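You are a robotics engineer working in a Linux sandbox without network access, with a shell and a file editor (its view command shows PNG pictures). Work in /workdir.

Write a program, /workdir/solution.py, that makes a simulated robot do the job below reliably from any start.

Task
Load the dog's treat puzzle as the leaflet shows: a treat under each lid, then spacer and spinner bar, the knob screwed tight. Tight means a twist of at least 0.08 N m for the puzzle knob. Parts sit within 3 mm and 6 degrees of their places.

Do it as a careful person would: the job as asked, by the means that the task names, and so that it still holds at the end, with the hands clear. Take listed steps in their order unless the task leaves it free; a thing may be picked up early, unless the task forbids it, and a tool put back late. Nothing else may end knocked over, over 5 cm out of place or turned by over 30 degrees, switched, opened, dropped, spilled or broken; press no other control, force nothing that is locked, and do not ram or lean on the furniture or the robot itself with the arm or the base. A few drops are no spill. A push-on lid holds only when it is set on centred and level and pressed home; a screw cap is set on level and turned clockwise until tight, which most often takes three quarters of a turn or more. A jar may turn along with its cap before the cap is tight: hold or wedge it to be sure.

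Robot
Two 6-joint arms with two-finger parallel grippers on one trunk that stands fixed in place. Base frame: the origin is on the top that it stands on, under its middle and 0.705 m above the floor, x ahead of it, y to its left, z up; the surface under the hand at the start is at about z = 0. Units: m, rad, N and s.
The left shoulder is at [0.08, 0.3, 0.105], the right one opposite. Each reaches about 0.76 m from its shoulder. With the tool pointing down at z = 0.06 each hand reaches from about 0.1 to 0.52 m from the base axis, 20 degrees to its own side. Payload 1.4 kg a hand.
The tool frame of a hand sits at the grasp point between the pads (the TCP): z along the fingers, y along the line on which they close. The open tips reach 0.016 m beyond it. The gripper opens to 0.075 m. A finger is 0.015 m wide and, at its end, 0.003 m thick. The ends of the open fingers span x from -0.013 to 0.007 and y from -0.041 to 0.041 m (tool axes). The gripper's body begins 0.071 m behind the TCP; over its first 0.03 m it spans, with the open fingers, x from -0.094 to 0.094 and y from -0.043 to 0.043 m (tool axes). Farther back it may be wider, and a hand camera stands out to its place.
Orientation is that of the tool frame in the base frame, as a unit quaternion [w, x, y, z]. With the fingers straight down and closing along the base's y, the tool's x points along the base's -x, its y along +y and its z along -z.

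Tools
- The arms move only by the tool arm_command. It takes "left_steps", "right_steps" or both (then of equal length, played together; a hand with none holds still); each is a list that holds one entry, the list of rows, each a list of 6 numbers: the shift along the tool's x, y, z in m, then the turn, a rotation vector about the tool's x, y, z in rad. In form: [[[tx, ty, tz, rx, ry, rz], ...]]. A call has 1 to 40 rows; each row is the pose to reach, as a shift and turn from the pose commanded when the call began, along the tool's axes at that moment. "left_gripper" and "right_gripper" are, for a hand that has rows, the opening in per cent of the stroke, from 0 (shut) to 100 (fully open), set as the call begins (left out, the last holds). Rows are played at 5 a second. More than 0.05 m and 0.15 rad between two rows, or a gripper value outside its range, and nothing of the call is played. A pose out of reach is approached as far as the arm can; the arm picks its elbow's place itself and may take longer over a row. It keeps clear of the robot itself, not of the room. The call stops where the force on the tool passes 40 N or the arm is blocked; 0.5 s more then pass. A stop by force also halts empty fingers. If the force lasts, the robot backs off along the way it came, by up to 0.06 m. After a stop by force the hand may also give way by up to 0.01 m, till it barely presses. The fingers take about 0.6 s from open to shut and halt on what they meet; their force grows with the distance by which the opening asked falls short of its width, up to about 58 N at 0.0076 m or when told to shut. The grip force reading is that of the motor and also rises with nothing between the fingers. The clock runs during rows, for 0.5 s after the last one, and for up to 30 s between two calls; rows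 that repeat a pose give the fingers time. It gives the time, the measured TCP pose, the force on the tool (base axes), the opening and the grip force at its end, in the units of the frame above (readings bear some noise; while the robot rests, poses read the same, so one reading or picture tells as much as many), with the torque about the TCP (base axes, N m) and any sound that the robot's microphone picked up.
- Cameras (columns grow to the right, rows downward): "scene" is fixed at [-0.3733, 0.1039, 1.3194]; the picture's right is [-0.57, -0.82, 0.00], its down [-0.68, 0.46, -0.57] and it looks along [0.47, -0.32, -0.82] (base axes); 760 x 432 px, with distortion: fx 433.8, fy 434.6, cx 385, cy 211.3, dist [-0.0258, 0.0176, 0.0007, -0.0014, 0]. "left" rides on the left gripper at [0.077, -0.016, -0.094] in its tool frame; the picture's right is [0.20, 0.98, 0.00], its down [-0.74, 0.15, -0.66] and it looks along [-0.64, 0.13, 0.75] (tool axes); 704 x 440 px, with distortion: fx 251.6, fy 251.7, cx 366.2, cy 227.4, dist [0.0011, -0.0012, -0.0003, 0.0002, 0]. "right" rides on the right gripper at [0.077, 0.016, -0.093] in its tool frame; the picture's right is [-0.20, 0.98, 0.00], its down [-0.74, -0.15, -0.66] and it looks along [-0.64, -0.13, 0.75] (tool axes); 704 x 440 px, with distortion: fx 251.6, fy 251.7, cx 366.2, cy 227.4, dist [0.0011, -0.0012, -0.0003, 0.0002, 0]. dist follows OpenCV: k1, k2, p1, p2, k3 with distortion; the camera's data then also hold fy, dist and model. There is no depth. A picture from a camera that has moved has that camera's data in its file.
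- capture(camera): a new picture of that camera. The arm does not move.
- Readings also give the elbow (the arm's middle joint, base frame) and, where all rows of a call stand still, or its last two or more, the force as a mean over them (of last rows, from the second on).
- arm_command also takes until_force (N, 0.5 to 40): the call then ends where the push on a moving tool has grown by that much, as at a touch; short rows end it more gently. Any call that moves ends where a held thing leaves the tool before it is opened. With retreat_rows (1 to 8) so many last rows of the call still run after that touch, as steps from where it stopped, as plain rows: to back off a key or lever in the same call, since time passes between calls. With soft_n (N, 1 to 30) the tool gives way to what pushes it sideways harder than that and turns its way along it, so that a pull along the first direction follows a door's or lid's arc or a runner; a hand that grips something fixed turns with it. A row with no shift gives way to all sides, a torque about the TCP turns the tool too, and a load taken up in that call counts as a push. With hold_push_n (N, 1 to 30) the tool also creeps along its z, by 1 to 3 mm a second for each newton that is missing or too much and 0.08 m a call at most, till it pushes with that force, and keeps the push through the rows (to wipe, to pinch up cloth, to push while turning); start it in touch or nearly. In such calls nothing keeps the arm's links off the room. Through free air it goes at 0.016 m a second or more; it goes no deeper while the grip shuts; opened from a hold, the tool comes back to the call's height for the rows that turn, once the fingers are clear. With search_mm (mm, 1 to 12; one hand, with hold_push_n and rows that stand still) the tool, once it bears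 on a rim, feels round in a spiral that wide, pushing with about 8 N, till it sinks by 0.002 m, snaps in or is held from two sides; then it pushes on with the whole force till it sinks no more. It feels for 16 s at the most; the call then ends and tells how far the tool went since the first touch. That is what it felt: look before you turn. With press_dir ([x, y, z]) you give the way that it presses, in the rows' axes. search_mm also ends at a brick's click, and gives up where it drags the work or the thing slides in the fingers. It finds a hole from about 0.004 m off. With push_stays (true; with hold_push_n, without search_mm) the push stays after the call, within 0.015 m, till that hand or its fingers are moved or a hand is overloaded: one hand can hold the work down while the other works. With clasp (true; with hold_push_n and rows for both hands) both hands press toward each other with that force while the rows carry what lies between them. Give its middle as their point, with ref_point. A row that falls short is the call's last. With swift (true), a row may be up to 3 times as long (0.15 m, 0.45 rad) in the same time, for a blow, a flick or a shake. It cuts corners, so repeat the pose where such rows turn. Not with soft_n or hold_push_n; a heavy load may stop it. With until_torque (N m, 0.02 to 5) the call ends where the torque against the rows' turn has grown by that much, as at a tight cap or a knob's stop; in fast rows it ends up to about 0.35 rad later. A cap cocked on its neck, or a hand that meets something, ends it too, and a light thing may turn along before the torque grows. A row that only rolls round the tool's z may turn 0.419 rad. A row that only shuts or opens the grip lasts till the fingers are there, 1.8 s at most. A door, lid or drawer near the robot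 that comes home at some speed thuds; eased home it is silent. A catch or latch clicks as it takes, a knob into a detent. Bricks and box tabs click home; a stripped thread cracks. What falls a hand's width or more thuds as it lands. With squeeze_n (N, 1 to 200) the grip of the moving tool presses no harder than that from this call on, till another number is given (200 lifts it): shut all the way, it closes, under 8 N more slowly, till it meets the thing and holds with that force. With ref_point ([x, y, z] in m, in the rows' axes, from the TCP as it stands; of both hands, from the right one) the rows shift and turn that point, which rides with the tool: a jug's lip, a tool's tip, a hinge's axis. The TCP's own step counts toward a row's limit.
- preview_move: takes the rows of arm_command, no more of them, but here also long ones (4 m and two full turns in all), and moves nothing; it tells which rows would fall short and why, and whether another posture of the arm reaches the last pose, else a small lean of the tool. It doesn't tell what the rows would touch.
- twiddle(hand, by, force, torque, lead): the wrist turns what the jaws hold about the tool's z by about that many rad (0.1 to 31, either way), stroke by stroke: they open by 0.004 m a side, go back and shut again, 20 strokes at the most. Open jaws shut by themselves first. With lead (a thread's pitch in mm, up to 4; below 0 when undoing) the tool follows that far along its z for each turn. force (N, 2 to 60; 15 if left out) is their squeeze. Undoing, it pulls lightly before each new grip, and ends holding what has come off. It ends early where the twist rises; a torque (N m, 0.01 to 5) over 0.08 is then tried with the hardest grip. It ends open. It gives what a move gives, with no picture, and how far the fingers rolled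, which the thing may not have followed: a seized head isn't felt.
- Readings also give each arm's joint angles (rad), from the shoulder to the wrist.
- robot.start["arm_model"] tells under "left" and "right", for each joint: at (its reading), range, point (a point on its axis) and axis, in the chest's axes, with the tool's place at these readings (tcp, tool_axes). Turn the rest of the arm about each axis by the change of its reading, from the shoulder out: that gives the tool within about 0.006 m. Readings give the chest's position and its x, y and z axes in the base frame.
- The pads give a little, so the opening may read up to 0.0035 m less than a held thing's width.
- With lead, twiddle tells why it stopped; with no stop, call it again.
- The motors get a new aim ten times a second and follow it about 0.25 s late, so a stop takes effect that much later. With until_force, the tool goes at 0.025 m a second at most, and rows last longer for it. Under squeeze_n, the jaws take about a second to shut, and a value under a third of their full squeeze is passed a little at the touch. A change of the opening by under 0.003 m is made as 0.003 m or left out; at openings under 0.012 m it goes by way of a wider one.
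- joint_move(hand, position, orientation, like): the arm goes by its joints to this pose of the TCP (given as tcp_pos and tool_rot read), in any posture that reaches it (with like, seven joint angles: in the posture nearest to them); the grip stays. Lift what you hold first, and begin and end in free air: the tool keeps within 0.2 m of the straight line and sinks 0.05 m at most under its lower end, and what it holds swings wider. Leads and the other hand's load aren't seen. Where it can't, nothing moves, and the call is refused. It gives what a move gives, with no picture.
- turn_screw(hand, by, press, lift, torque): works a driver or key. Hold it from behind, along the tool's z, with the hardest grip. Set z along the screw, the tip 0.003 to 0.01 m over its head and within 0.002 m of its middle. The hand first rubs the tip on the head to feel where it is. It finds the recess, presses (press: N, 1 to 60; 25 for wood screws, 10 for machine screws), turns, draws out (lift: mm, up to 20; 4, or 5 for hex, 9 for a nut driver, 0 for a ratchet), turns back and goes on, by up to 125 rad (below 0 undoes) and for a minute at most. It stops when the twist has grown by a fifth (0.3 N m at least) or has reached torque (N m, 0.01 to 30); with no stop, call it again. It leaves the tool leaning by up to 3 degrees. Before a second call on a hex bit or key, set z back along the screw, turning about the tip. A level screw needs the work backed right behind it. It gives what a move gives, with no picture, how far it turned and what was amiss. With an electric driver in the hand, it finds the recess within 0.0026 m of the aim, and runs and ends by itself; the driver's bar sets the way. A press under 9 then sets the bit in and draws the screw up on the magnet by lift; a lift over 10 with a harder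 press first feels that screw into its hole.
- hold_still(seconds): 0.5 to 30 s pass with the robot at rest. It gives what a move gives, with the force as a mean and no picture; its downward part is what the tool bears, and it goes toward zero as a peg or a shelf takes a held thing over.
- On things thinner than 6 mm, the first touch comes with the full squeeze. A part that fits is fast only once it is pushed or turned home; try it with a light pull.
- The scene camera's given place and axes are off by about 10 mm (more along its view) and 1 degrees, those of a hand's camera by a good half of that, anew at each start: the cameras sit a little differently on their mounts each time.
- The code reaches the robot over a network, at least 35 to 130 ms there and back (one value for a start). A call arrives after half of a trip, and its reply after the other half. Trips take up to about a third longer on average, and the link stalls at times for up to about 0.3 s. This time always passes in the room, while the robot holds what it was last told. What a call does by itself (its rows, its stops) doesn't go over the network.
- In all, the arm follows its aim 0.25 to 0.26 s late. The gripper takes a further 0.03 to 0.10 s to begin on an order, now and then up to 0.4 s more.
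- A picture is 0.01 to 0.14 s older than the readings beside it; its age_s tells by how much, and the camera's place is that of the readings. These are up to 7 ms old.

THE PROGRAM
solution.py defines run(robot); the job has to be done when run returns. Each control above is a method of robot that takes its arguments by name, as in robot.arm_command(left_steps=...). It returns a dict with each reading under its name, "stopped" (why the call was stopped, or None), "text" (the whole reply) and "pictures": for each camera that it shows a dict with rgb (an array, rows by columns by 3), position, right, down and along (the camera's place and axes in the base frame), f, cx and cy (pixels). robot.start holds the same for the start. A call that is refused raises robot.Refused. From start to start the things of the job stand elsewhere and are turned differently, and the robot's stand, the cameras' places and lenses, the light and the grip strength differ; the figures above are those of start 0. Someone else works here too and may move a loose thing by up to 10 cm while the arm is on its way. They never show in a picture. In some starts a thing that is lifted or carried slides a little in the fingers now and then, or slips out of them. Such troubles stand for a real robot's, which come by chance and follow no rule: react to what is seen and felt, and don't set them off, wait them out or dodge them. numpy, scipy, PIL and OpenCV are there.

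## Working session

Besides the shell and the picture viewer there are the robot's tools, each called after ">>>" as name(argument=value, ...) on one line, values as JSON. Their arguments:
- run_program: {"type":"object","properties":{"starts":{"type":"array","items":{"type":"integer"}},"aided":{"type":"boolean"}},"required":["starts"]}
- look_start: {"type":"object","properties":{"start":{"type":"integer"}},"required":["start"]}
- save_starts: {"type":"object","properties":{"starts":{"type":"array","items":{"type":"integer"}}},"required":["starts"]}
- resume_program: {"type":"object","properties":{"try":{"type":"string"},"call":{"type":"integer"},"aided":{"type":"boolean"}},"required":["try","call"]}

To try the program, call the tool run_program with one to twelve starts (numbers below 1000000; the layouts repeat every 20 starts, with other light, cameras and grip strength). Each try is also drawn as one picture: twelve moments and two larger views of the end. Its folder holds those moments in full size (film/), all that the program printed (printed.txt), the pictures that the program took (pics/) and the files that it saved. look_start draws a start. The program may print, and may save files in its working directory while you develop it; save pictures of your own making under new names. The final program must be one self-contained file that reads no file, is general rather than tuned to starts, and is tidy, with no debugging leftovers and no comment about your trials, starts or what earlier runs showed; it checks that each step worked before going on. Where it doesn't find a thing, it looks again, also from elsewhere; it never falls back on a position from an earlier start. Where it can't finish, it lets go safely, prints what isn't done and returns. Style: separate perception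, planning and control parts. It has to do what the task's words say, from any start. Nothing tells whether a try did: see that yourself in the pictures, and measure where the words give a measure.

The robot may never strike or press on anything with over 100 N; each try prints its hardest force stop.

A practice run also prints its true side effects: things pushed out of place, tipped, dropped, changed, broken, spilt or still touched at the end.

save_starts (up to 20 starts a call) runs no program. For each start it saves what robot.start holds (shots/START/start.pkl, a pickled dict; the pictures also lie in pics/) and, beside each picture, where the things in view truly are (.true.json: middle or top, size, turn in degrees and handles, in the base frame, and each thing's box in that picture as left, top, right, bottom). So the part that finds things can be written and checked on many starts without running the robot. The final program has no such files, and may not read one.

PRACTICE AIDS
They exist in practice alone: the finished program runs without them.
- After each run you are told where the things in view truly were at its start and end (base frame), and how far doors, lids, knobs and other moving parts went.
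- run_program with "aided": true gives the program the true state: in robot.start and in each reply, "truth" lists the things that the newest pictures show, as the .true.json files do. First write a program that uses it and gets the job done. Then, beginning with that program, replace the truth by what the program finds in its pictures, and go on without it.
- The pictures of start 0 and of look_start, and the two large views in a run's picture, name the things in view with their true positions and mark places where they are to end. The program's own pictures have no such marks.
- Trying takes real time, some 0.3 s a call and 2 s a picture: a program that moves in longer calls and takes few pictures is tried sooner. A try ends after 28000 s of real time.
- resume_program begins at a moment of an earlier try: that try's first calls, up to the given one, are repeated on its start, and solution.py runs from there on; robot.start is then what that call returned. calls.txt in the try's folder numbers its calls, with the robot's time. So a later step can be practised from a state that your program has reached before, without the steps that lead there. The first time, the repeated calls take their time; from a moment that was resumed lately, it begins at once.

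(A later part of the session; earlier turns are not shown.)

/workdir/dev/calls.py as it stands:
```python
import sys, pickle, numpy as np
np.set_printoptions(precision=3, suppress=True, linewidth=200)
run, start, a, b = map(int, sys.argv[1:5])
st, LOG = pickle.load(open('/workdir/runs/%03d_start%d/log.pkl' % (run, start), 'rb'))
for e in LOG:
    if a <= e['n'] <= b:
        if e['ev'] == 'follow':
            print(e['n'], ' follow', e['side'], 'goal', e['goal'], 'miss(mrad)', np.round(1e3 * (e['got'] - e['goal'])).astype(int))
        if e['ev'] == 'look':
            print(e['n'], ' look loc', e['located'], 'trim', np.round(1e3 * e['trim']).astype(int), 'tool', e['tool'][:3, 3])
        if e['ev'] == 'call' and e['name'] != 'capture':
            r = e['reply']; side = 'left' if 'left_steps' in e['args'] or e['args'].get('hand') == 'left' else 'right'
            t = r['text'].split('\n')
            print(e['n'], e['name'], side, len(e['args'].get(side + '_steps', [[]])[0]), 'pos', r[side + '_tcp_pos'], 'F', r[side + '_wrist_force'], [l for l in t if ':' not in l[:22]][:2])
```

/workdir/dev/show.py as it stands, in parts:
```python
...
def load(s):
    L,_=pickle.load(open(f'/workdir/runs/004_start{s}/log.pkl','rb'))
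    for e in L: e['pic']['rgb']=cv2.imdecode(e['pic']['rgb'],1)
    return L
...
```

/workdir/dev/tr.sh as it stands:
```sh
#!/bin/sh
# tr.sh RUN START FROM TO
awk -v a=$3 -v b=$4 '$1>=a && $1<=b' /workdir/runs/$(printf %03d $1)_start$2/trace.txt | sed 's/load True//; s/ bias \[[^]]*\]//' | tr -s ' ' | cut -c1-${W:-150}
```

```bash
cd /workdir && dev/tr.sh 12 33 290 470
```

```text
290 448s grip w 28.1 f 23.0
292 450s loc False hand [-0.4 -0.2 13.1] puz [5.8 -469.7 32.1] tilt [0.1] w 28.0 err [-0.0 -0.8 1.7] yaw - tilt 0/0
292 450s set_down [140.0 -60.0 8.0] [0.0]
293 455s DROPPING knob [130.8 -77.5 186.7]
295 459s SETBACK dropped on purpose
295 459s recover
296 460s grip w 0.0 f 7.1
300 464s measured knob sup 0.04 share 1.00 [-1.1 0.8 0.0] [-0.2 -0.1 -0.1] err [127.5 -1.2 92.3] yaw - tilt 0/180
300 464s measured knob sup 0.03 share 1.00 [-1.0 0.8 0.2] [-0.3 -0.3 -0.1] err [127.6 -1.2 92.5] yaw - tilt 0/180
300 464s knob height False
300 464s in place knob False
300 464s look_at [268.6 90.9 92.8] 0.17
304 473s measured knob sup 0.00 share 1.00 [0.2 -0.1 0.4] [0.0 0.1 0.0] err [128.9 -2.2 92.7] yaw - tilt 0/180
304 473s measured knob sup 0.00 share 1.00 [-0.0 0.1 -0.1] [-0.0 -0.0 -0.0] err [128.6 -2.0 92.2] yaw - tilt 0/180
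304 473s knob height False
304 473s in place knob False
304 473s look_at [268.6 90.9 92.8] 0.20
308 483s measured knob sup 0.04 share 1.00 [0.8 0.7 2.9] [1.0 0.8 0.2] err [129.4 -1.4 95.2] yaw - tilt 1/180
308 483s measured knob sup 0.04 share 1.00 [0.7 0.9 2.8] [0.2 1.1 0.3] err [129.3 -1.2 95.1] yaw - tilt 1/180
308 483s knob height False
308 483s in place knob False
308 483s look_at [140.1 93.2 13.2] 0.17
310 486s plan ('left', 8.1, 'lean', '[8.0]', 'relay') [142.5 97.9 -3.5] ev 0.62 err [2.5 4.9 -11.5] yaw - tilt 11/180
316 504s plan None [139.9 91.1 -6.1] ev 0.71 err [-0.1 -1.9 -14.1] yaw - tilt 10/180
316 504s SETBACK no grasp suits the knob
316 504s recover
320 509s measured knob sup 0.06 share 0.86 [-1.9 -0.1 -0.2] [-1.1 -0.9 -4.4] err [126.6 -2.3 92.1] yaw - tilt 1/180
320 509s measured knob sup 0.07 share 0.86 [-1.0 -0.8 -1.2] [-0.7 -1.3 0.7] err [127.5 -2.9 91.2] yaw - tilt 1/180
320 509s knob height False
320 509s in place knob False
320 509s look_at [268.5 90.8 92.8] 0.17
322 512s measured knob sup 0.00 share 1.00 [0.2 0.2 -0.4] [-0.0 -0.0 -0.3] err [128.7 -1.9 91.9] yaw - tilt 0/180
322 512s measured knob sup 0.00 share 1.00 [-0.2 -0.1 0.3] [0.0 -0.0 0.0] err [128.3 -2.3 92.6] yaw - tilt 0/180
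322 512s knob height False
322 512s in place knob False
322 512s look_at [268.5 90.8 92.8] 0.20
324 518s measured knob sup 0.00 share 1.00 [-0.2 -0.1 -0.3] [0.1 -0.1 0.0] err [128.3 -2.3 92.0] yaw - tilt 0/180
324 518s measured knob sup 0.00 share 1.00 [-0.1 -0.1 -0.2] [0.0 -0.1 -0.0] err [128.4 -2.2 92.1] yaw - tilt 0/180
324 518s knob height False
324 518s in place knob False
324 518s plan None [139.4 91.4 -6.7] ev 0.75 err [-0.6 -1.6 -14.7] yaw - tilt 13/180
324 518s SETBACK no grasp suits the knob
324 518s recover
328 523s measured knob sup 0.00 share 1.00 [1.5 -0.9 1.7] [0.1 0.5 1.8] err [130.0 -3.1 94.0] yaw - tilt 1/180
328 523s measured knob sup 0.01 share 1.00 [1.3 0.4 1.7] [0.2 0.6 -2.5] err [129.9 -1.8 94.0] yaw - tilt 1/180
328 523s knob height False
328 523s in place knob False
328 523s look_at [268.5 90.8 92.8] 0.17
331 532s measured knob sup 0.03 share 1.00 [0.5 -0.7 -3.7] [1.0 -0.3 3.0] err [129.0 -2.9 88.7] yaw - tilt 1/180
331 532s measured knob sup 0.03 share 1.00 [0.4 -0.9 -3.5] [0.9 0.5 -0.8] err [128.9 -3.1 88.8] yaw - tilt 1/180
331 532s knob height False
331 532s in place knob False
331 532s look_at [268.5 90.8 92.8] 0.20
334 542s measured knob sup 0.01 share 1.00 [-0.3 0.7 -1.6] [-0.6 -0.2 0.1] err [128.3 -1.5 90.7] yaw - tilt 1/180
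334 542s measured knob sup 0.01 share 1.00 [0.1 0.9 -1.6] [-0.6 0.0 -0.1] err [128.7 -1.3 90.7] yaw - tilt 1/180
334 542s knob height False
334 542s in place knob False
334 542s look_at [139.4 91.4 -6.7] 0.19
336 545s plan ('left', 2.9, 'lean', '[15.3]', '') [141.0 94.8 6.6] ev 0.77 err [1.0 1.8 -1.4] yaw - tilt 15/180
340 552s plan ('left', 0.7, 'lean', '[17.4]', '') [140.6 94.4 5.4] ev 0.73 err [0.6 1.4 -2.6] yaw - tilt 17/180
340 552s SETBACK the hand cannot get there
340 552s recover
344 558s measured knob sup 0.00 share 0.00 [0.0 -0.0 0.0] [0.0 0.0 0.0] err [128.6 -2.2 92.3] yaw - tilt 0/180
344 558s measured knob sup 0.00 share 0.00 [0.0 -0.0 0.0] [0.0 -0.0 -0.0] err [128.6 -2.2 92.3] yaw - tilt 0/180
344 558s knob height False
344 558s in place knob False
344 558s look_at [268.6 90.8 92.8] 0.17
347 566s measured knob sup 0.02 share 1.00 [-2.2 -0.5 -1.4] [1.3 -1.7 -0.7] err [126.4 -2.7 91.0] yaw - tilt 2/180
347 566s measured knob sup 0.00 share 1.00 [0.2 2.0 2.0] [-0.5 -0.4 -0.1] err [128.8 -0.2 94.3] yaw - tilt 1/180
347 566s knob height False
347 566s in place knob False
347 566s look_at [268.6 90.8 92.8] 0.20
349 570s measured knob sup 0.01 share 1.00 [-0.2 0.2 -1.3] [-0.0 0.1 -0.1] err [128.4 -2.0 91.0] yaw - tilt 0/180
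349 570s measured knob sup 0.01 share 1.00 [-0.3 0.2 -1.3] [-0.1 0.1 0.0] err [128.4 -2.0 91.0] yaw - tilt 0/180
349 570s knob height False
349 570s in place knob False
349 570s plan ('left', 0.7, 'lean', '[16.2]', '') [141.0 94.3 5.0] ev 0.71 err [1.0 1.3 -3.0] yaw - tilt 16/180
352 579s plan ('left', 0.9, 'lean', '[7.9]', '') [140.9 94.5 3.1] ev 0.77 err [0.9 1.5 -4.9] yaw - tilt 8/180
359 588s plan ('left', 1.4, 'lean', '[13.7]', '') [140.7 94.0 3.7] ev 0.74 err [0.7 1.0 -4.3] yaw - tilt 14/180
361 592s plan ('left', -2.1, 'lean', '[11.9]', '') [140.8 94.6 3.0] ev 0.77 err [0.8 1.6 -5.0] yaw - tilt 12/180
366 601s grip w 28.7 f 23.6
368 603s loc 2 hand [0.6 0.4 16.7] puz [-136.9 -1.6 16.3] tilt [10.5] w 29.0 err [1.5 0.7 -3.8] yaw - tilt 10/179
371 614s loc 7 hand [0.6 0.4 16.9] puz [-1.6 -2.1 79.8] tilt [1.3] w 29.0 err [2.0 0.9 -4.5] yaw - tilt 1/169
373 616s loc 1 hand [0.5 0.4 16.9] puz [0.5 1.5 71.6] tilt [0.4] w 29.0 err [2.0 0.6 -4.7] yaw - tilt 0/171
375 618s loc 1 hand [0.4 0.3 16.7] puz [0.1 -0.6 71.9] tilt [13.1] w 29.0 err [2.6 0.5 -4.4] yaw - tilt 13/171
377 621s loc 6 hand [0.2 0.3 16.6] puz [23.2 -19.8 55.7] tilt [9.2] w 29.0 err [1.5 0.4 -3.7] yaw - tilt 9/178
379 623s loc 2 hand [0.1 0.4 16.5] puz [31.1 -26.7 54.7] tilt [11.7] w 29.0 err [0.4 1.5 -4.7] yaw - tilt 12/177
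380 624s descended 0.5 F [-2.3, 3.3, -2.8]
381 624s loc 4 hand [0.1 0.4 16.5] puz [30.8 -26.2 54.2] tilt [11.9] w 29.0 err [0.1 1.0 -4.1] yaw - tilt 12/177
382 631s twist False j6 -1.08 Tz 0.01
383 631s loc 4 hand [0.1 0.3 16.3] puz [-27.2 -29.8 51.0] tilt [12.0] w 29.0 err [1.1 0.6 -4.2] yaw - tilt 12/178
385 632s loc 5 hand [0.2 0.3 16.2] puz [-27.1 -30.0 58.4] tilt [11.7] w 29.0 err [1.2 0.4 -3.9] yaw - tilt 12/178
388 642s loc 2 hand [0.3 0.4 16.2] puz [-0.2 0.2 80.4] tilt [0.2] w 29.0 err [1.1 0.5 -3.0] yaw - tilt 0/171
390 644s loc 1 hand [0.4 0.4 16.2] puz [-1.1 1.0 70.5] tilt [0.5] w 29.0 err [1.2 0.4 -3.8] yaw - tilt 1/170
392 646s loc 2 hand [0.5 0.4 16.2] puz [0.2 -0.3 70.8] tilt [0.0] w 29.0 err [1.4 1.1 -3.6] yaw - tilt 0/171
393 648s descended 16.6 F [2.7, -0.9, 3.8]
394 648s loc 2 hand [-0.7 0.3 15.5] puz [-0.7 -1.0 63.1] tilt [2.0] w 28.0 err [1.6 1.4 -4.2] yaw - tilt 2/172
395 652s twist False j6 0.61 Tz 0.01
396 652s loc 4 hand [0.2 0.4 14.5] puz [-0.2 -0.5 60.7] tilt [2.3] w 28.0 err [2.0 0.8 -2.7] yaw - tilt 2/172
398 654s loc 3 hand [-0.0 0.3 14.8] puz [2.8 -2.3 67.6] tilt [2.5] w 28.0 err [2.0 1.1 -2.7] yaw - tilt 2/171
400 657s loc 1 hand [0.0 0.3 14.7] puz [-0.9 0.9 79.7] tilt [0.5] w 28.0 err [1.3 1.2 -2.6] yaw - tilt 1/174
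402 659s loc 2 hand [0.1 0.3 14.5] puz [-0.1 1.4 69.9] tilt [0.3] w 28.0 err [1.1 0.7 -2.4] yaw - tilt 0/174
404 662s loc 1 hand [0.1 0.2 14.5] puz [-0.2 -1.2 72.2] tilt [0.1] w 28.0 err [2.0 1.1 -2.1] yaw - tilt 0/174
406 664s loc 1 hand [0.0 0.2 14.4] puz [-0.3 0.1 71.3] tilt [0.5] w 28.0 err [1.8 1.5 -2.1] yaw - tilt 0/174
407 666s descended 17.1 F [1.6, 1.3, -2.0]
408 666s loc 1 hand [-0.0 0.2 14.4] puz [0.1 -0.2 54.3] tilt [0.4] w 28.0 err [1.2 1.1 -3.0] yaw - tilt 0/174
409 670s twist False j6 0.52 Tz 0.07
410 670s loc 2 hand [-0.1 0.2 14.3] puz [0.2 -0.5 54.1] tilt [0.3] w 28.0 err [1.3 0.8 -2.2] yaw - tilt 0/175
412 672s loc 3 hand [-0.1 0.3 14.4] puz [0.4 -0.4 57.6] tilt [0.4] w 28.0 err [1.5 0.9 -2.8] yaw - tilt 0/175
418 680s measured knob sup 0.12 share 1.00 [0.9 0.3 0.1] [-0.5 0.4 6.4] err [2.1 1.5 8.5] yaw - tilt 1/180
418 680s measured knob sup 0.74 share 0.76 [1.0 1.1 -17.4] [-3.7 0.9 -6.0] err [2.1 2.4 -9.0] yaw - tilt 4/180
418 680s knob height [-7.1]
420 685s grip w 28.4 f 12.9
422 697s twist False j6 -1.72 Tz -0.05
426 706s measured knob sup 0.30 share 1.00 [-0.3 -2.7 1.5] [-0.6 -4.4 2.9] err [0.9 -1.5 2.5] yaw - tilt 4/180
426 706s measured knob sup 0.78 share 0.47 [0.2 1.3 -9.5] [0.6 7.2 -5.7] err [1.4 2.6 -8.4] yaw - tilt 7/180
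426 706s knob height [-7.2]
427 708s grip w 28.7 f 11.2
429 720s twist False j6 -1.72 Tz -0.02
433 730s measured knob sup 0.75 share 0.52 [0.2 1.5 -9.9] [-0.6 7.8 10.5] err [1.4 2.7 -9.0] yaw - tilt 8/180
433 730s measured knob sup 0.74 share 0.51 [0.2 1.5 -9.9] [-1.1 7.9 -3.7] err [1.4 2.7 -9.0] yaw - tilt 8/180
433 730s knob height [-7.6]
434 732s grip w 28.4 f 11.2
436 744s twist False j6 -1.72 Tz 0.08
440 753s measured knob sup 0.30 share 1.00 [0.9 -0.5 -1.1] [7.9 -3.7 11.3] err [1.1 0.8 -0.2] yaw - tilt 9/180
440 753s measured knob sup 0.74 share 0.50 [0.9 0.9 -9.3] [1.2 6.9 -2.8] err [1.1 2.1 -8.4] yaw - tilt 7/180
440 753s knob height [-7.6]
441 756s grip w 28.4 f 10.5
443 768s twist False j6 -1.72 Tz 0.05
447 778s measured knob sup 0.78 share 0.46 [0.3 1.2 -9.5] [1.5 6.6 10.9] err [1.5 2.4 -8.6] yaw - tilt 7/180
447 778s measured knob sup 0.77 share 0.47 [0.3 1.2 -9.5] [0.5 6.8 -3.4] err [1.5 2.4 -8.6] yaw - tilt 7/180
447 778s knob height [-7.6]
448 780s grip w 28.7 f 10.9
450 791s twist False j6 -1.72 Tz 0.02
454 800s measured knob sup 0.79 share 0.53 [0.2 2.0 -10.1] [0.8 6.8 12.2] err [1.4 3.3 -9.2] yaw - tilt 7/180
454 800s measured knob sup 0.80 share 0.50 [0.2 2.0 -10.0] [0.8 6.8 -1.8] err [1.4 3.2 -9.1] yaw - tilt 7/180
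454 800s knob height [-7.1]
455 803s grip w 28.4 f 13.2
457 815s twist False j6 -1.72 Tz 0.05
461 824s measured knob sup 0.34 share 1.00 [-0.2 -3.1 0.9] [-2.8 -2.9 3.6] err [1.0 -0.8 1.8] yaw - tilt 4/180
461 824s measured knob sup 0.82 share 0.45 [0.0 0.9 -9.5] [2.9 6.9 -0.9] err [1.3 3.2 -8.6] yaw - tilt 8/180
461 824s knob height [-8.1]
462 827s grip w 28.4 f 11.1
464 838s twist False j6 -1.72 Tz -0.05
468 847s measured knob sup 0.82 share 0.45 [0.1 1.8 -9.6] [2.6 6.7 13.2] err [1.3 3.1 -8.7] yaw - tilt 7/180
468 847s measured knob sup 0.83 share 0.45 [0.2 1.8 -9.6] [2.3 6.5 -1.4] err [1.4 3.1 -8.7] yaw - tilt 7/180
468 847s knob height [-6.8]
469 850s grip w 28.4 f 10.0
```

```bash
cd /workdir && ls runs | awk -F_ '{print $1}' | sort | uniq -c | tr '\n' ' '; echo; grep -h SETBACK runs/0{04,05,06,07,08,09,10,11}_*/trace.txt 2>/dev/null | sed 's/.*SETBACK//' | cut -c1-60 | sort | uniq -c | sort -rn
```

```text
      1 002       3 003      12 004       1 005       8 006       2 008       1 009       1 010      12 011      12 012 
      7  stopped in row 3 (right hand): the torque grew by the amoun
      3  the treat is not where it was
      3  the hand does not get to the treat
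      3  the hand cannot get there
      1  the square lid does not go in
      1  the hexagonal lid cannot be fitted as it is held
      1  the hand does not get to the square lid
      1  stopped in row 6 (right hand): the torque grew by the amoun
      1  stopped in row 4 (right hand): the torque grew by the amoun
      1  stopped in row 4 (left hand): the torque grew by the amount
      1  stopped in row 22 (right hand): the torque grew by the amou
      1  stopped in row 21 (right hand): the torque grew by the amou
```

```bash
cd /workdir && cat src/20_shapes.py
```

```text
# ----------------------------------------------------------------------------
# The shapes of the things
# ----------------------------------------------------------------------------

MM = 1e-3


@dataclass(frozen=True)
class Colour:
    """A paint as ranges of lightness, saturation and hue (degrees); see View for the units."""

    lightness: tuple
    saturation: tuple
    hue: tuple = (-180, 180)

    def likeness(self, tones):
        def within(value, limits, soft):
            return np.clip(np.minimum(value - limits[0], limits[1] - value) / soft + 1.0, 0.0, 1.0)

        middle = np.mean(self.hue)
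        hue = middle + wrap(np.degrees(np.arctan2(tones[..., 2], tones[..., 1])) - middle, 360.0)
        return (within(tones[..., 0], self.lightness, 12.0) * within(hue, self.hue, 7.0)
                * within(np.hypot(tones[..., 1], tones[..., 2]), self.saturation, 10.0))


class Lighter:
    """Stands in for a paint round a bore: whatever is much lighter than the darkest tone on the same line."""

    @staticmethod
    def likeness(tones):
        lightness, darkest = tones[..., 0], tones[..., 0].min(axis=-1, keepdims=True)
        return np.clip((lightness - darkest) / (4.0 + 0.2 * darkest) - 0.3, 0.0, 1.0)


BEECH = Colour((50, 100), (15, 55), (73, 98))
SHADED_BEECH = Colour((25, 100), (15, 70), (65, 100))
DOWEL = Colour((25, 100), (14, 62), (63, 95))
RED = Colour((15, 85), (30, 150), (15, 40))
BLUE = Colour((10, 85), (22, 150), (-105, -60))
GREEN = Colour((15, 90), (20, 150), (125, 165))
YELLOW = Colour((45, 100), (46, 150), (85, 108))
ORANGE = Colour((35, 90), (38, 150), (50, 72))
BROWN = Colour((8, 58), (30, 75), (36, 51))
BLACK = Colour((0, 55), (0, 18))
GREY = Colour((0, 60), (0, 18))
STEEL = Colour((10, 100), (0, 70))
WHITE = Colour((45, 100), (0, 10))
TABLE = Colour((25, 85), (25, 80), (42, 78))


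def ring(radius, sides=32, phase=0.0):
    angle = phase + 2 * np.pi * np.arange(sides) / sides
    return radius * np.c_[np.cos(angle), np.sin(angle)]


def oblong(half_x, half_y):
    return np.array([[1, 1], [-1, 1], [-1, -1], [1, -1]]) * [half_x, half_y]


def at_height(outline, height):
    return np.c_[outline, np.full(len(outline), height)]


def prism(outline, low, high):
    return np.r_[at_height(outline, low), at_height(outline, high)]


def barrel(radius, low, high, bevel):
    return np.r_[prism(ring(radius), low + bevel, high - bevel), prism(ring(radius - bevel), low, high)]


class Solid:
    """A convex body, given by its corners in millimetres. One with no colour only hides others."""

    def __init__(self, corners, colour=None):
        hull = ConvexHull(np.asarray(corners) * MM)
        face, corner = np.nonzero(hull.neighbors > np.arange(len(hull.neighbors))[:, None])
        other = hull.neighbors[face, corner]
        bent = np.sum(hull.equations[face, :3] * hull.equations[other, :3], axis=1) < 1.0 - 1e-9
        ends = hull.simplices[face[:, None], (corner[:, None] + [1, 2]) % 3]
        self.colour, self.corners = colour, hull.points[hull.vertices]
        self.planes = np.unique(np.round(hull.equations, 9), axis=0)
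        self.edges = hull.points[ends[bent]]
        self.sides = hull.equations[np.c_[face, other][bent]]

    def outline(self, eye):
        """The silhouette's edges, each with a direction that points off the body."""
        facing = self.sides @ np.r_[eye, 1.0] > 0
        edges = self.edges[facing[:, 0] != facing[:, 1]]
        return edges, edges[:, 0] - self.corners.mean(axis=0)

    def distance(self, points):
        """A lower bound of the distance to the body; negative inside it."""
        return np.max(points @ self.planes[:, :3].T + self.planes[:, 3], axis=-1)

    def hides(self, eye, points, margin):
        start = self.planes @ np.r_[eye, 1.0] - margin
        slope = (points - eye) @ self.planes[:, :3].T
        cross = -start / np.where(np.abs(slope) < 1e-12, 1e-12, slope)
        enter = np.max(np.where(slope < 0, cross, 0.0), axis=1)
        return enter < np.minimum(np.min(np.where(slope < 0, np.inf, cross), axis=1), 0.998)


class Rim:
    """The border of a level face, in millimetres: that of a hole in it, or its crease with the sides in view."""

    def __init__(self, outline, height, colour, hole=True, up=1.0):
        corners = at_height(outline, height) * MM
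        self.colour, self.hole, self.up = colour, hole, up
        self.edges = np.stack([corners, np.roll(corners, -1, axis=0)], axis=1)
        self.away = (self.edges.mean(axis=1) - corners.mean(axis=0)) * (-1.0 if hole else 1.0)

    def outline(self, eye):
        rays = unit(eye - self.edges[:, 0])
        sight = (rays[:, 2] * self.up > 0.25) & (self.hole | (np.sum(rays * self.away, axis=1) > 0))
        return self.edges[sight], self.away[sight]


@dataclass(eq=False)
class Shape:
    solids: list
    rims: list = field(default_factory=list)

    def __post_init__(self):
        self.corners = np.concatenate([solid.corners for solid in self.solids])

    @cached_property
    def skin(self):
        """Points along the edges, some millimetres apart."""
        edges = np.concatenate([solid.edges for solid in self.solids])
        points = np.concatenate([np.linspace(a, b, 2 + int(np.linalg.norm(b - a) / (9 * MM))) for a, b in edges])
        points = points[np.argsort(-np.linalg.norm(points - self.corners.mean(axis=0), axis=1))]
        return points[np.unique(np.floor(points / (7 * MM)), axis=0, return_index=True)[1]]


# The puzzle's frame lies in the middle of its top, with x toward the leaflet and y to the left.
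PUZZLE_HEIGHT = 37 * MM
BOARD_HEIGHT = 9 * MM
POST_TOP = 60 * MM
WELL_DEPTH = 30 * MM
PLUG_LENGTH = 8 * MM
THREAD_LENGTH = 7.5 * MM    # how far the knob has to be screwed down
WELLS = {   # middle, radius to the corners, number of sides, direction of the first corner
    "hexagonal": ((50.0, -62.0), 23.1, 6, np.pi / 6),
    "triangular": ((45.0, 62.0), 33.0, 3, 0.0),
    "square": ((-50.0, -62.0), 26.9, 4, np.pi / 4),
    "round": ((-50.0, 62.0), 21.1, 32, 0.0),
}
BLOCK = Solid(prism(oblong(100, 120), -33, 0), SHADED_BEECH)
POST = Solid(barrel(3.9, -1, 60.5, 1.0), STEEL)
LEAFLET = Shape([Solid([[x, y, z] for x, z in [(122, -36), (257, 231), (318, -36)] for y in (-211, 211)])])
PUZZLE = Shape([BLOCK, POST], [Rim(oblong(100, 120), 0, BEECH, hole=False)]
               + [Rim(middle + ring(*outline), 0, BEECH) for middle, *outline in WELLS.values()])

# A finger in the tool's frame, with y counted outward from its pad.
FINGER_BLADE = np.array([[5.5, -0.3, 15], [-7, -0.7, 12], [6.3, 1.9, 13.5], [-7, 1.3, 12],
                         [7, 6.5, -14], [7, 0, -14], [-66.7, 3, -52.5], [7, 3, -56]])
FINGER_BACK = np.array([[7, 6.5, -14], [0, 3, -14], [7.2, 21.7, -51.2], [3, 26, -61],
                        [4, 5, -66], [-50, 5, -66], [-50, 20, -66]])
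PALM = Solid(prism(oblong(47, 66) - [37, 0], -100, -59))
BODY = Solid(prism(oblong(51, 49) - [41, 0], -100, -59))
CAMERAS = {side: Solid(prism(oblong(46, 19) + [56, y], -125, -71)) for side, y in [("left", -19), ("right", 19)]}
WRIST = Solid(prism(ring(42, 8) - [44, 0], -200, -100))
FULL_OPENING = 75 * MM

# The robot's own stand, in the base frame: the trunk's pole and the arms' feet.
STAND = [Solid(prism(ring(42, 12), 0, 900))] + [
    Solid(prism(outline + [60, y], 0, height))
    for y in (-300, 300) for outline, height in [(ring(50, 16), 150), (oblong(46, 110), 32)]]


@lru_cache(maxsize=None)
def gripper(opening):
    """The gripper's shape at this opening."""
    return Shape([Solid((corners + [0, opening / MM / 2, 0]) * [1, side, 1], GREY)
                  for corners in (FINGER_BLADE, FINGER_BACK) for side in (-1, 1)] + [PALM])


@dataclass(eq=False)
class Kind:
    """A kind of part. Its frame lies in its middle, with z up along its axis; lengths are in metres."""

    name: str
    shape: Shape
    paint: tuple                # its usual saturation and hue
    patch: np.ndarray           # the outline that it roughly covers in a picture laid out from above
    turns: int                  # in how many positions round its axis it looks the same; 0 for all
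    width: float                # across the place where it is gripped
    hold: float                 # the height of that place in its frame
    depth: float                # how far beyond the TCP the pads take that place
    squeeze: float = 25.0
    flats: int = 0              # from how many sides flat faces can be gripped; 0 for a round grip
    topple: float = 18.0        # degrees of tilt with which it may be set down
    misjudged: tuple = (3 * MM, 1.5)    # how far a picture may be wrong about its distance and tilt (degrees)

    @property
    def foot(self):
        return -self.shape.corners[:, 2].min()


def lid(name, colour, paint, flange):
    _, radius, sides, phase = WELLS[name]
    slant = 1.0 / np.cos(np.pi / sides)
    shape = Shape([Solid(np.r_[prism(ring(flange, sides, phase), -9.7, -5.7),
                               at_height(ring(flange - 1.1 * slant, sides, phase), -4.6)], colour),
                   Solid(prism(ring(radius - 0.7 * slant, sides, phase), -17.5, -9), colour),
                   Solid(np.r_[prism(ring(9), -4.6, 14.6), at_height(ring(6), 17.6)], DOWEL)])
    return Kind(name + " lid", shape, paint, ring(26 * MM), sides % 32, 18 * MM, 6.5 * MM, 7.5 * MM,
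                misjudged=(1.2 * MM, 1.0))


def bores(radius, height):
    return [Rim(ring(radius), height, Lighter), Rim(ring(radius), -height, Lighter, up=-1.0)]


LIDS = {"triangular": lid("triangular", YELLOW, (65, 94), 41.1),
        "hexagonal": lid("hexagonal", GREEN, (62, 145), 27.8),
        "round": lid("round", RED, (85, 31), 25.0),
        "square": lid("square", BLUE, (70, -79), 32.5)}
TREAT = Kind("treat",
             Shape([Solid(np.r_[prism(oblong(9.3, 6.4), -6.1, 6.1), prism(oblong(6.4, 9.3), -6.1, 6.1),
                                prism(oblong(6.2, 6.2), -9.2, 9.2)], BROWN)]),
             (56, 45), ring(12 * MM), 4, 19 * MM, 3 * MM, 11.5 * MM, squeeze=3.5, flats=4, topple=30.0)
SPACER = Kind("spacer", Shape([Solid(barrel(12, -18.1, 18.1, 0.5), DOWEL)], bores(4.5, 17.3)),
              (39, 78), oblong(21 * MM, 12 * MM), 0, 24 * MM, 5 * MM, 7 * MM, topple=30.0)
BAR = Kind("spinner bar",
           Shape([Solid(np.r_[prism(oblong(85, 13), -4.8, 4.8), prism(oblong(83.8, 11.8), -6, 6)], ORANGE)]
                 + [Solid(barrel(11, 3, 10, 1.5) + [x, 0, 0], ORANGE) for x in (-70, 70)], bores(4.5, 5.2)),
           (68, 60), oblong(85 * MM, 15 * MM), 2, 26 * MM, 0.0, 11.5 * MM, flats=2, topple=0.0)
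KNOB = Kind("knob",
            Shape([Solid(prism(ring(14.7, 12), -2, 8), BLACK), Solid(prism(ring(8.5), -8, -1), BLACK)],
                  bores(4.2, 7.8)),
            (0, 0), ring(16 * MM), 0, 29 * MM, 3 * MM, 11 * MM, topple=50.0, misjudged=(3 * MM, 5.0))
KINDS = [TREAT, *LIDS.values(), SPACER, BAR, KNOB]


@dataclass(eq=False)
class Task:
    """A step of the leaflet: a kind of part and its place in the puzzle's frame."""

    name: str
    kind: Kind
    place: np.ndarray
    entry: float                # how far above that place the part begins to go in
    release: float = 0.0        # how far above that place it is let go
    cavity: Solid = None        # the well that takes it


def leaflet_steps():
    def at(middle, height, yaw=0.0):
        return pose(turn_z(yaw), np.r_[np.multiply(middle, MM), height])

    spacer, bar, knob = 2 * SPACER.foot, 2 * BAR.foot, 2 * KNOB.foot
    steps = [Task(f"treat in the {name} well", TREAT, at(middle, TREAT.foot - WELL_DEPTH), WELL_DEPTH, WELL_DEPTH,
                  Solid(prism(middle + ring(*outline), -100, 100)))
             for name, (middle, *outline) in WELLS.items()]
    steps += [Task(f"{name} lid", LIDS[name], at(middle, LIDS[name].foot - PLUG_LENGTH), PLUG_LENGTH)
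              for name, (middle, *_) in WELLS.items()]
    return steps + [Task("spacer", SPACER, at((0, 0), spacer / 2), POST_TOP),
                    Task("spinner bar", BAR, at((0, 0), spacer + bar / 2, np.pi / 2), POST_TOP - spacer),
                    Task("knob", KNOB, at((0, 0), spacer + bar + knob / 2), POST_TOP - spacer - bar,
                         THREAD_LENGTH)]


STEPS = leaflet_steps()
```

```bash
cd /workdir && cat > dev/slides.py <<'E'
import sys, pickle, glob, numpy as np
from scipy.spatial.transform import Rotation
np.set_printoptions(precision=1, suppress=True, linewidth=200)
for run in sys.argv[1:]:
  for d in sorted(glob.glob('/workdir/runs/%03d_*' % int(run))):
    st, LOG = pickle.load(open(d + '/log.pkl', 'rb'))
    out = []; last = None; idx = 0
    for e in LOG:
        if e['ev'] == 'look' and not e['load']: last = None; idx = 0
        if e['ev'] == 'seen':
            ref = e['prior'] if last is None else last
            dp = 1e3 * (e['raw'][:3, 3] - ref[:3, 3]); dr = np.degrees(np.arccos(min(1, e['raw'][:3, 2] @ ref[:3, 2])))
            if idx <= 1 and (np.linalg.norm(dp) > (5 if idx == 0 else 3) or dr > (10 if idx == 0 else 6)) and e['kind'] != 'treat' or idx <= 1 and np.linalg.norm(dp) > 6: out.append('#%d %s i%d %s %.0f°' % (e['n'], e['kind'][:6], idx, dp, dr))
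            last = e['raw']; idx += 1
    print(d[-11:], '; '.join(out))
E
python3 dev/slides.py 6 11 12
```

```text
/006_start0 
/006_start1 
006_start10 
006_start13 
006_start14 
/006_start3 
/006_start5 
/006_start7 
011_start40 #152 triang i0 [ 7.  -0.5 -5.7] 2°; #199 square i0 [-8.8  1.2  7.2] 2°; #201 square i1 [ 2.8 -0.4 -5.1] 3°; #325 knob i1 [-2.7 -0.8  3.8] 1°
011_start41 #192 square i1 [ 2.  -0.4 -2.4] 2°; #284 spinne i1 [ 2.2 -0.  -3. ] 4°; #330 knob i1 [-3.1 -0.3  3.3] 2°
011_start42 #126 hexago i0 [-10.4   0.8   2.9] 0°; #179 square i1 [ 2.6 -0.5 -3. ] 3°; #202 round  i1 [ 2.9 -0.5 -3.4] 0°
011_start43 #190 square i1 [ 2.7  0.3 -3.4] 2°; #218 round  i1 [ 2.4  0.5 -2.8] 0°; #244 spacer i1 [ 3.   0.4 -4.1] 0°; #343 knob i0 [-1.1 -1.3  5.3] 3°; #345 knob i1 [ 1.9  0.4 -3. ] 2°
011_start44 #209 round  i1 [ 2.7 -0.7 -2.8] 0°
011_start45 #240 round  i1 [ 2.1  0.7 -2.9] 0°; #328 knob i1 [-2.2 -0.6  2.5] 2°
011_start46 #214 round  i1 [ 2.   0.7 -2.5] 1°; #271 spinne i0 [ 4.  -1.1 -3.2] 1°; #273 spinne i1 [-2.6  0.5  1.8] 7°; #310 knob i1 [-2.2 -0.4  2.9] 2°
011_start47 #170 hexago i1 [ 3.2 -0.4  1.1] 1°; #298 round  i1 [ 1.9 -0.6 -2.3] 1°; #353 spinne i1 [-2.4  1.1  2.9] 3°; #379 knob i1 [-1.7 -0.4  2.6] 3°
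011_start50 #113 hexago i0 [-0.4  0.4  8.6] 1°; #187 square i1 [ 2.  -0.4 -2.6] 1°; #231 round  i1 [ 2.2 -0.6 -2.7] 1°; #334 knob i1 [-2.5 -0.6  3.6] 1°
011_start53 #216 square i0 [-1.2  0.4  5.1] 1°; #218 square i1 [ 2.1 -0.6 -2. ] 3°; #362 round  i1 [ 3.  -0.3 -3.6] 1°; #386 spacer i1 [-1.7 -0.2  2.8] 1°; #407 spinne i0 [8.4 0.3 1. ] 1°
011_start54 #180 triang i0 [ 4.6  0.4 -5.1] 1°; #206 square i1 [ 2.4 -0.5 -2.5] 2°
011_start58 #196 square i0 [-8.   0.9  2. ] 1°; #200 square i1 [ 2.1 -0.9 -2.4] 3°; #222 round  i1 [ 2.9 -0.8 -3.3] 1°
012_start20 #164 triang i0 [ 5.  -0.3 -4.5] 1°
012_start23 #259 round  i1 [ 1.9  0.6 -2.2] 1°; #409 spinne i0 [-3.7 -1.2  3.3] 3°; #411 spinne i1 [ 3.   0.7 -3.6] 2°
012_start27 
012_start33 #216 round  i1 [ 2.  -0.6 -2.4] 1°; #243 spacer i1 [-1.8 -0.4  2.9] 1°; #368 knob i0 [-4.3  1.5  8.8] 5°; #371 knob i1 [-0.1 -0.1  0.1] 6°
012_start48 #125 hexago i1 [ 2.3 -0.3 -3.1] 1°; #244 round  i1 [ 3.1 -0.5  0.2] 3°
012_start49 
012_start51 #273 round  i1 [ 1.9 -0.5 -2.2] 1°
012_start52 #330 spinne i1 [ 4.   0.8 -4.2] 2°; #377 knob i1 [-2.8 -0.8  4. ] 1°
012_start55 
012_start56 #248 square i0 [-5.8  0.7  3.5] 0°
012_start57 #145 hexago i0 [-5.6  1.   3.6] 0°; #147 hexago i1 [ 2.2 -0.5 -3.1] 1°; #246 round  i1 [ 2.1 -0.3 -2.3] 1°; #372 knob i1 [-2.3 -0.6  2.8] 2°
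012_start59 #157 hexago i0 [-5.1  1.2  2.4] 0°
```

```bash
cd /workdir && cat > dev/slides.py <<'E'
import sys, pickle, glob, numpy as np
np.set_printoptions(precision=1, suppress=True, linewidth=200)
NAMES = {'treat': 'dog treat', 'spacer': 'wooden spacer', 'knob': 'puzzle knob'}
for run in sys.argv[1:]:
  for d in sorted(glob.glob('/workdir/runs/%03d_*' % int(run))):
    st, LOG = pickle.load(open(d + '/log.pkl', 'rb'))
    looks = [e for e in LOG if e['ev'] == 'look']
    out = []; idx = 0
    def rel(e, name):
        c = [t for t in e['truth'] if t['name'] == NAMES.get(name, name)]
        if not c: return None
        t = min(c, key=lambda t: np.linalg.norm(np.array(t['centre']) - e['tool'][:3, 3]))
        return 1e3 * e['tool'][:3, :3].T @ (np.array(t['centre']) - e['tool'][:3, 3])
    for a, b in zip(looks, looks[1:]):
        if not b['load']: idx = 0; continue
        p, q = rel(a, b['load'][0]), rel(b, b['load'][0])
        if idx <= 1 and p is not None and q is not None and np.linalg.norm((q - p)[[0, 2]]) > 3.8: out.append('#%d %s i%d %s' % (b['n'], b['load'][0][:6], idx, q - p))
        idx += 1
    print(d[-11:], '; '.join(out))
E
python3 dev/slides.py 6 11 12
```

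```text
/006_start0 #173 triang i1 [ 2.2  1.5 -3.3]; #352 spinne i0 [ 3.8 -2.6 -1.2]
/006_start1 #81 treat i1 [-4.7 -0.6 -0.1]; #114 treat i0 [ 0.1 -0.6  7.4]; #121 treat i1 [-4.8 -0.3 -0.5]; #291 square i1 [ 4.5 -1.7 -3.5]; #350 round  i1 [ 2.3 -0.5  3.3]
006_start10 #45 treat i1 [ 3.7 -0.6 -2.2]; #103 treat i0 [4.3 0.9 0.2]; #105 treat i1 [-3.9 -2.  -3. ]; #144 hexago i0 [ 3.8  1.2 -0.7]; #230 round  i0 [4.4 1.9 0.3]; #283 spinne i0 [ 4.3 -1.2 -3.1]; #340 knob i1 [ 0.3  3.6 -4.3]
006_start13 #321 square i1 [-2.4 -4.4 -3.2]; #394 spacer i0 [ 4.7 -1.7 -2.6]; #418 spinne i1 [-4.7 -2.  -1.9]
006_start14 #90 treat i0 [ 3.1 -0.8  3.1]; #109 treat i0 [5.9 0.9 1.4]; #159 triang i0 [ 3.1 -0.4 -3.2]; #371 knob i0 [ 1.5  1.  -5.2]
/006_start3 #120 treat i0 [4.  0.9 3.3]; #158 hexago i1 [ 4.5 -1.4 -3.4]; #191 triang i1 [ 5.7 -1.6 -3.3]; #213 square i1 [ 1.1 -2.4 -3.9]; #268 spacer i0 [-5.6 -2.6 -1.7]; #321 spinne i1 [-5.6  1.4 -0.6]
/006_start5 #85 treat i0 [ 3.9 -1.4  1.9]; #106 treat i1 [-2.4  1.8 -3.1]; #129 hexago i1 [-2.3 -0.2 -3.3]; #258 square i1 [ 7.7  2.4 -5.1]
/006_start7 #50 treat i0 [0.5 0.  6.8]; #237 square i1 [-2.4 -1.6 -5.6]
011_start40 #78 treat i0 [ 3.1 -0.5  3.1]; #128 hexago i0 [5.1 0.8 1.3]; #152 triang i0 [10.1  1.6 -3.8]; #154 triang i1 [ 2.7 -0.1 -3.2]
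011_start41 #62 treat i1 [-5.  -2.2 -0. ]; #166 triang i1 [ 1.7 -0.9  3.5]; #247 spacer i1 [ 3.2  4.2 -2.5]; #314 knob i0 [ 6.  -0.5 -4.9]
011_start42 #128 hexago i1 [-4.3  1.8 -1.8]; #179 square i1 [-3.1  1.9 -3.1]; #249 spacer i0 [-0.4 -2.8  8.1]; #303 knob i0 [0.5 0.9 8.1]
011_start43 #67 treat i1 [-4.4  2.3  2.2]; #87 treat i1 [-3.1  4.8 -2.8]; #130 hexago i1 [-0.2 -3.1 -4.2]; #144 hexago i0 [ 1.4 -0.8  3.6]; #146 hexago i1 [ 6.6  0.1 -1.2]; #170 triang i1 [ 6.9  2.3 -2.5]; #190 square i1 [ 3.6  0.2 -3.4]; #242 spacer i0 [-4.  -1.2 -0.9]; #286 spinne i1 [-4.6  0.1  0. ]; #303 spinne i1 [-5.1  1.  -0.9]; #331 knob i1 [-3.9  1.5 -2.3]; #343 knob i0 [-6.4 -1.  -7.3]
011_start44 #123 hexago i1 [-4.6 -0.1  0.6]
011_start45 #76 treat i0 [ 3.8 -1.4  3.7]; #101 treat i1 [-1.   0.3 -4.1]; #124 hexago i1 [-3.1 -0.4 -3.7]; #218 square i1 [ 7.2  1.  -5.3]; #301 spinne i1 [-7.6 -0.4 -1.8]
011_start46 #68 treat i0 [-0.4  1.1 -3.8]; #70 treat i1 [-4.4 -3.9 -1.6]; #104 treat i1 [-6.1 -2.8 -2. ]; #192 square i0 [ 4.5 -2.4  1.1]; #287 spinne i0 [ 4.4 -1.8  1.7]; #310 knob i1 [-4.5 -1.8 -1. ]
011_start47 #65 treat i0 [ 5.3 -3.5  2.6]; #68 treat i1 [ 3.8 -3.6 -2.3]; #252 square i1 [-2.9 -1.2 -5. ]; #328 spacer i1 [-4.3 -2.3 -0.5]; #351 spinne i0 [ 4.1 -2.5  1.7]
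011_start50 #113 hexago i0 [-0.6  1.1 10.2]; #318 knob i0 [ 7.  -0.8 -3.6]; #320 knob i1 [-3.8  0.9 -2. ]
011_start53 #108 treat i1 [-0.6 -0.5 -4.6]; #131 hexago i0 [ 1.3 -0.3 -3.7]; #133 hexago i1 [-3.7 -0.2 -3.2]; #216 square i0 [ 4.  -1.1  1.7]; #218 square i1 [-5.6  0.6 -4.3]; #362 round  i1 [-3.9 -0.  -1.7]; #384 spacer i0 [-3.4 -1.3  2.1]; #411 spinne i1 [-4.3 -1.1 -1.7]
011_start54 #100 treat i0 [ 3.9 -1.5  4.8]; #134 hexago i1 [ 3.8  1.9 -1.4]; #180 triang i0 [ 3.3  3.3 -4.7]; #182 triang i1 [-3.  -0.9 -4.8]; #228 round  i1 [2.3 0.4 4.8]; #257 spacer i0 [ 4.5  0.1 -1.4]
011_start58 #58 treat i0 [ 4.3 -0.5 -0.5]
012_start20 #99 treat i1 [-3.7  1.7 -1.1]; #164 triang i0 [ 8.2  1.3 -2.6]
012_start23 #88 treat i1 [-2.8  2.9  2.5]; #106 treat i0 [3.3 0.9 2.7]; #135 hexago i1 [ 0.9 -2.7 -5.2]; #150 hexago i1 [ 5.3 -1.5 -1.8]; #233 square i1 [ 4.4 -0.9 -2.7]; #286 spacer i1 [-3.9  5.  -2.6]; #411 spinne i1 [-6.3  0.7 -0.2]
012_start27 #146 triang i0 [4.  1.5 3.3]
012_start33 #195 square i1 [-4.9 -1.2 -3.6]; #216 round  i1 [-3.9 -2.3 -1.5]; #239 spacer i0 [-3.  -1.7  2.6]; #267 spinne i1 [-4.  -0.7 -3.7]
012_start48 #104 treat i0 [ 4.4  0.  -2.8]; #107 treat i1 [-7.1  4.9 -2.4]; #141 hexago i1 [3.4 0.4 1.9]
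012_start49 #65 treat i1 [ 4.2 -2.8 -0.8]; #104 treat i1 [ 4.3  1.1 -1.1]; #126 hexago i1 [-6.3 -4.7 -1. ]; #150 triang i0 [ 1.7 -0.2 -3.5]
012_start51 #193 triang i0 [ 1.2  0.4 -3.8]; #218 triang i0 [ 3.  -0.9  2.9]; #294 spacer i0 [ 2.3 -1.8  3.6]; #319 spinne i0 [ 4.2 -2.6  3.2]
012_start52 #311 spinne i0 [ 1.8 -0.6  3.8]
012_start55 
012_start56 #112 treat i1 [-2.9  1.4 -3. ]; #306 spacer i0 [ 0.3 -1.9 -8.5]; #344 spinne i1 [-4.5 -0.4  0.4]
012_start57 #106 treat i0 [-0.4  0.   5.3]; #224 square i1 [ 3.   3.1 -3. ]
012_start59 #62 treat i1 [-3.9  0.   0.7]; #80 treat i0 [ 3.1 -2.   3.2]; #159 hexago i1 [-5.1  2.3 -0.3]
```

```bash
cd /workdir && for s in "57 120 128" "23 110 117" "33 336 341" "59 108 118" "51 119 150"; do set -- $s; echo "=== $1"; W=170 dev/tr.sh 12 $1 $2 $3; python3 dev/calls.py 12 $1 $2 $3 | grep -E "follow|joint_move" | cut -c1-170; done
```

```text
=== 57
123 206s grip w 17.0 f 20.0
125 208s loc False hand [-3.9 0.4 13.5] puz [49.7 475.3 39.7] tilt [0.5] w 17.0 err [-1.2 3.1 1.1] yaw [29.7] tilt 1/1
126 215s SETBACK the hand cannot get there
126 215s recover
127 216s grip w 17.0 f 20.6
120  follow left goal [-0.291  0.505  1.583  1.198  1.618 -0.443] miss(mrad) [ 4 -2  1  9  2  3]
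122  follow left goal [-0.286  0.51   1.573  1.202  1.617 -0.438] miss(mrad) [-1  1 -3  4  3 -2]
124  follow left goal [-0.275  0.518  1.363  1.408  1.618 -0.429] miss(mrad) [-1 -4  6 -4  2 -3]
126  follow left goal [0.804 0.994 0.57  1.474 1.334 1.854] miss(mrad) [ -6  20 -36 -26   4  -9]
128  follow left goal [0.769 0.943 0.556 1.503 1.335 1.816] miss(mrad) [  0  12   1 -46   3   5]
=== 23
110 182s loc 2 hand [2.4 -0.5 14.8] puz [-50.3 61.7 12.7] tilt [0.3] w 18.0 err [3.5 -3.1 1.3] yaw [0.9] tilt 0/0
111 184s descended 19.5 F [5.6, 1.6, -0.1]
114 187s in place treat in the round well True
114 187s == TASK advance hexagonal lid
114 187s look_at [431.1 222.0 23.3] 0.17
115 190s SETBACK the hand cannot get there
115 190s recover
111  follow right goal [0.361 0.13  2.013 1.079 1.57  0.277] miss(mrad) [-1  8  1 -6  0  3]
113  follow right goal [0.358 0.089 1.859 1.279 1.567 0.278] miss(mrad) [ 2 -1  3 -6  0  1]
115  follow right goal [-0.381 -0.334  1.919  1.402  1.59  -0.043] miss(mrad) [10  1 -3  0  6 11]
117  follow left goal [-0.41  -0.286  1.769  1.492  1.559  0.02 ] miss(mrad) [ 0  7  2 -6  1  3]
=== 33
336 545s plan ('left', 2.9, 'lean', '[15.3]', '') [141.0 94.8 6.6] ev 0.77 err [1.0 1.8 -1.4] yaw - tilt 15/180
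340 552s plan ('left', 0.7, 'lean', '[17.4]', '') [140.6 94.4 5.4] ev 0.73 err [0.6 1.4 -2.6] yaw - tilt 17/180
340 552s SETBACK the hand cannot get there
340 552s recover
337  follow left goal [ 1.354  0.15   1.893  1.343  1.534 -1.452] miss(mrad) [ 0  1  3 -5  0  4]
=== 59
109 192s plan ('right', -1.9, 'lean', '[30.0]', '') [130.5 -259.6 9.6] ev 0.67 err [0.5 -1.6 0.6] yaw [0.4] tilt 0/0
114 200s grip w 18.5 f 5.6
116 202s loc 3 hand [-1.7 -0.5 13.8] puz [-164.7 -210.6 15.9] tilt [0.4] w 18.0 err [0.6 -1.0 2.5] yaw [-2.4] tilt 0/0
116 202s SETBACK the treat cannot be fitted as it is held
116 202s recover
117 203s grip w 18.5 f 5.6
108  follow right goal [-0.117  0.085  2.219  1.434  1.377  0.237] miss(mrad) [-3  3  7 -8  1 -3]
110  follow right goal [-0.055  0.113  2.395  1.231  1.365  0.263] miss(mrad) [-2  3  2  2  1 -5]
112  follow right goal [-0.059  0.109  2.391  1.236  1.367  0.258] miss(mrad) [ 3 -5 -5  1 -2  3]
113  follow right goal [-0.059  0.109  2.391  1.236  1.367  0.258] miss(mrad) [ 0 -2  1  1 -2  3]
115  follow right goal [-0.1    0.092  2.205  1.446  1.385  0.224] miss(mrad) [  0   1   8 -10  -2  -3]
118  follow right goal [-0.102  0.047  2.139  1.554  1.383  0.219] miss(mrad) [ -2   1  -3 -35  -1   1]
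=== 51
123 193s grip w 17.0 f 22.5
125 195s loc False hand [-0.5 0.5 15.2] puz [46.0 434.8 39.2] tilt [0.6] w 17.0 err [-1.8 1.5 -0.4] yaw [29.9] tilt 1/0
125 195s SETBACK the hexagonal lid cannot be fitted as it is held
125 195s recover
126 196s grip w 17.0 f 22.2
129 199s loc False hand [-0.6 0.6 15.2] puz [48.4 435.0 66.6] tilt [0.6] w 17.0 err [-1.4 0.7 -0.1] yaw [29.8] tilt 1/1
129 199s set_down [320.0 320.0 26.7] [0.6]
131 202s loc False hand [-0.6 0.5 15.2] puz [6.9 380.2 12.8] tilt [0.9] w 17.0 err [-0.0 0.9 0.2] yaw [29.7] tilt 1/1
135 207s plan ('left', 0.9, 'lean', '[12.0]', '') [318.5 323.5 26.3] ev 0.80 err [-1.5 1.5 -0.7] yaw [-29.9] tilt 0/0
137 209s plan ('left', 0.5, 'lean', '[12.0]', '') [318.9 322.8 26.2] ev 0.88 err [-1.1 0.8 -0.8] yaw [-29.9] tilt 0/0
142 217s grip w 17.0 f 20.2
144 219s loc False hand [-2.5 0.4 14.2] puz [13.0 382.6 38.6] tilt [1.0] w 17.0 err [-0.9 1.2 0.9] yaw [30.0] tilt 1/1
146 228s SETBACK the hand cannot get there
146 228s recover
147 229s grip w 17.0 f 22.2
149 232s STOPPED joint_move stopped (left hand): the force on the tool passed its limit at 40 N (the readings are from after the stop); the commanded pose is now the meas
149 232s SETBACK stopped (left hand): the force on the tool passed its limit at 40 N (the readings are from after the stop); the commanded pose is now the measured one
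149 232s recover
150 233s grip w 17.0 f 22.4
119  follow left goal [-0.283  0.485  1.611  1.186  1.506  0.008] miss(mrad) [ 3  5 -9 21  3 -3]
121  follow left goal [-0.28   0.486  1.608  1.188  1.506  0.01 ] miss(mrad) [ 0 -2  2  9  3  0]
122  follow left goal [-0.28   0.486  1.608  1.188  1.506  0.01 ] miss(mrad) [ 0  3 -9  8  2  1]
124  follow left goal [-0.28   0.496  1.392  1.397  1.508  0.012] miss(mrad) [-1 -6  5 -5 -1  0]
127  follow left goal [-0.28   0.491  1.286  1.504  1.507  0.014] miss(mrad) [ 0  0  1 -9  0  0]
128 joint_move left 0 pos [0.3723, 0.3771, 0.1145] F [-0.4, 0.0, 1.4] []
130  follow left goal [-0.096  0.316  1.746  1.22   1.518 -0.046] miss(mrad) [ 1 10 -3 -2  0 -1]
132  follow left goal [-0.096  0.325  1.842  1.112  1.52  -0.045] miss(mrad) [ 0  0 -9 12 -2 -5]
134  follow left goal [-0.095  0.315  1.647  1.321  1.518 -0.047] miss(mrad) [ 2  2 -7  3  1 -3]
136  follow left goal [-0.089  0.306  1.666  1.309  1.53  -0.106] miss(mrad) [ 0  0  8 -3 -5  1]
138  follow left goal [-0.092  0.318  1.852  1.111  1.531 -0.109] miss(mrad) [ 1  2 -8 13  0  1]
140  follow left goal [-0.093  0.32   1.847  1.113  1.531 -0.109] miss(mrad) [ 1 -6  5  2  0  0]
141  follow left goal [-0.093  0.32   1.847  1.113  1.531 -0.109] miss(mrad) [ 1 -2 -3  2  0  0]
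143  follow left goal [-0.087  0.309  1.656  1.313  1.529 -0.104] miss(mrad) [ 1  3 -1 -1  1  4]
146  follow left goal [ 1.087  0.979  0.592  1.466  1.689 -1.727] miss(mrad) [ -4  -1 -13 -55  -7   1]
148  follow left goal [ 1.044  1.034  0.356  1.572  1.68  -1.765] miss(mrad) [   3  -17   14 -259   -1   -1]
149 joint_move left 0 pos [0.4013, -0.1681, 0.102] F [5.2, -9.0, 1.7] []
```

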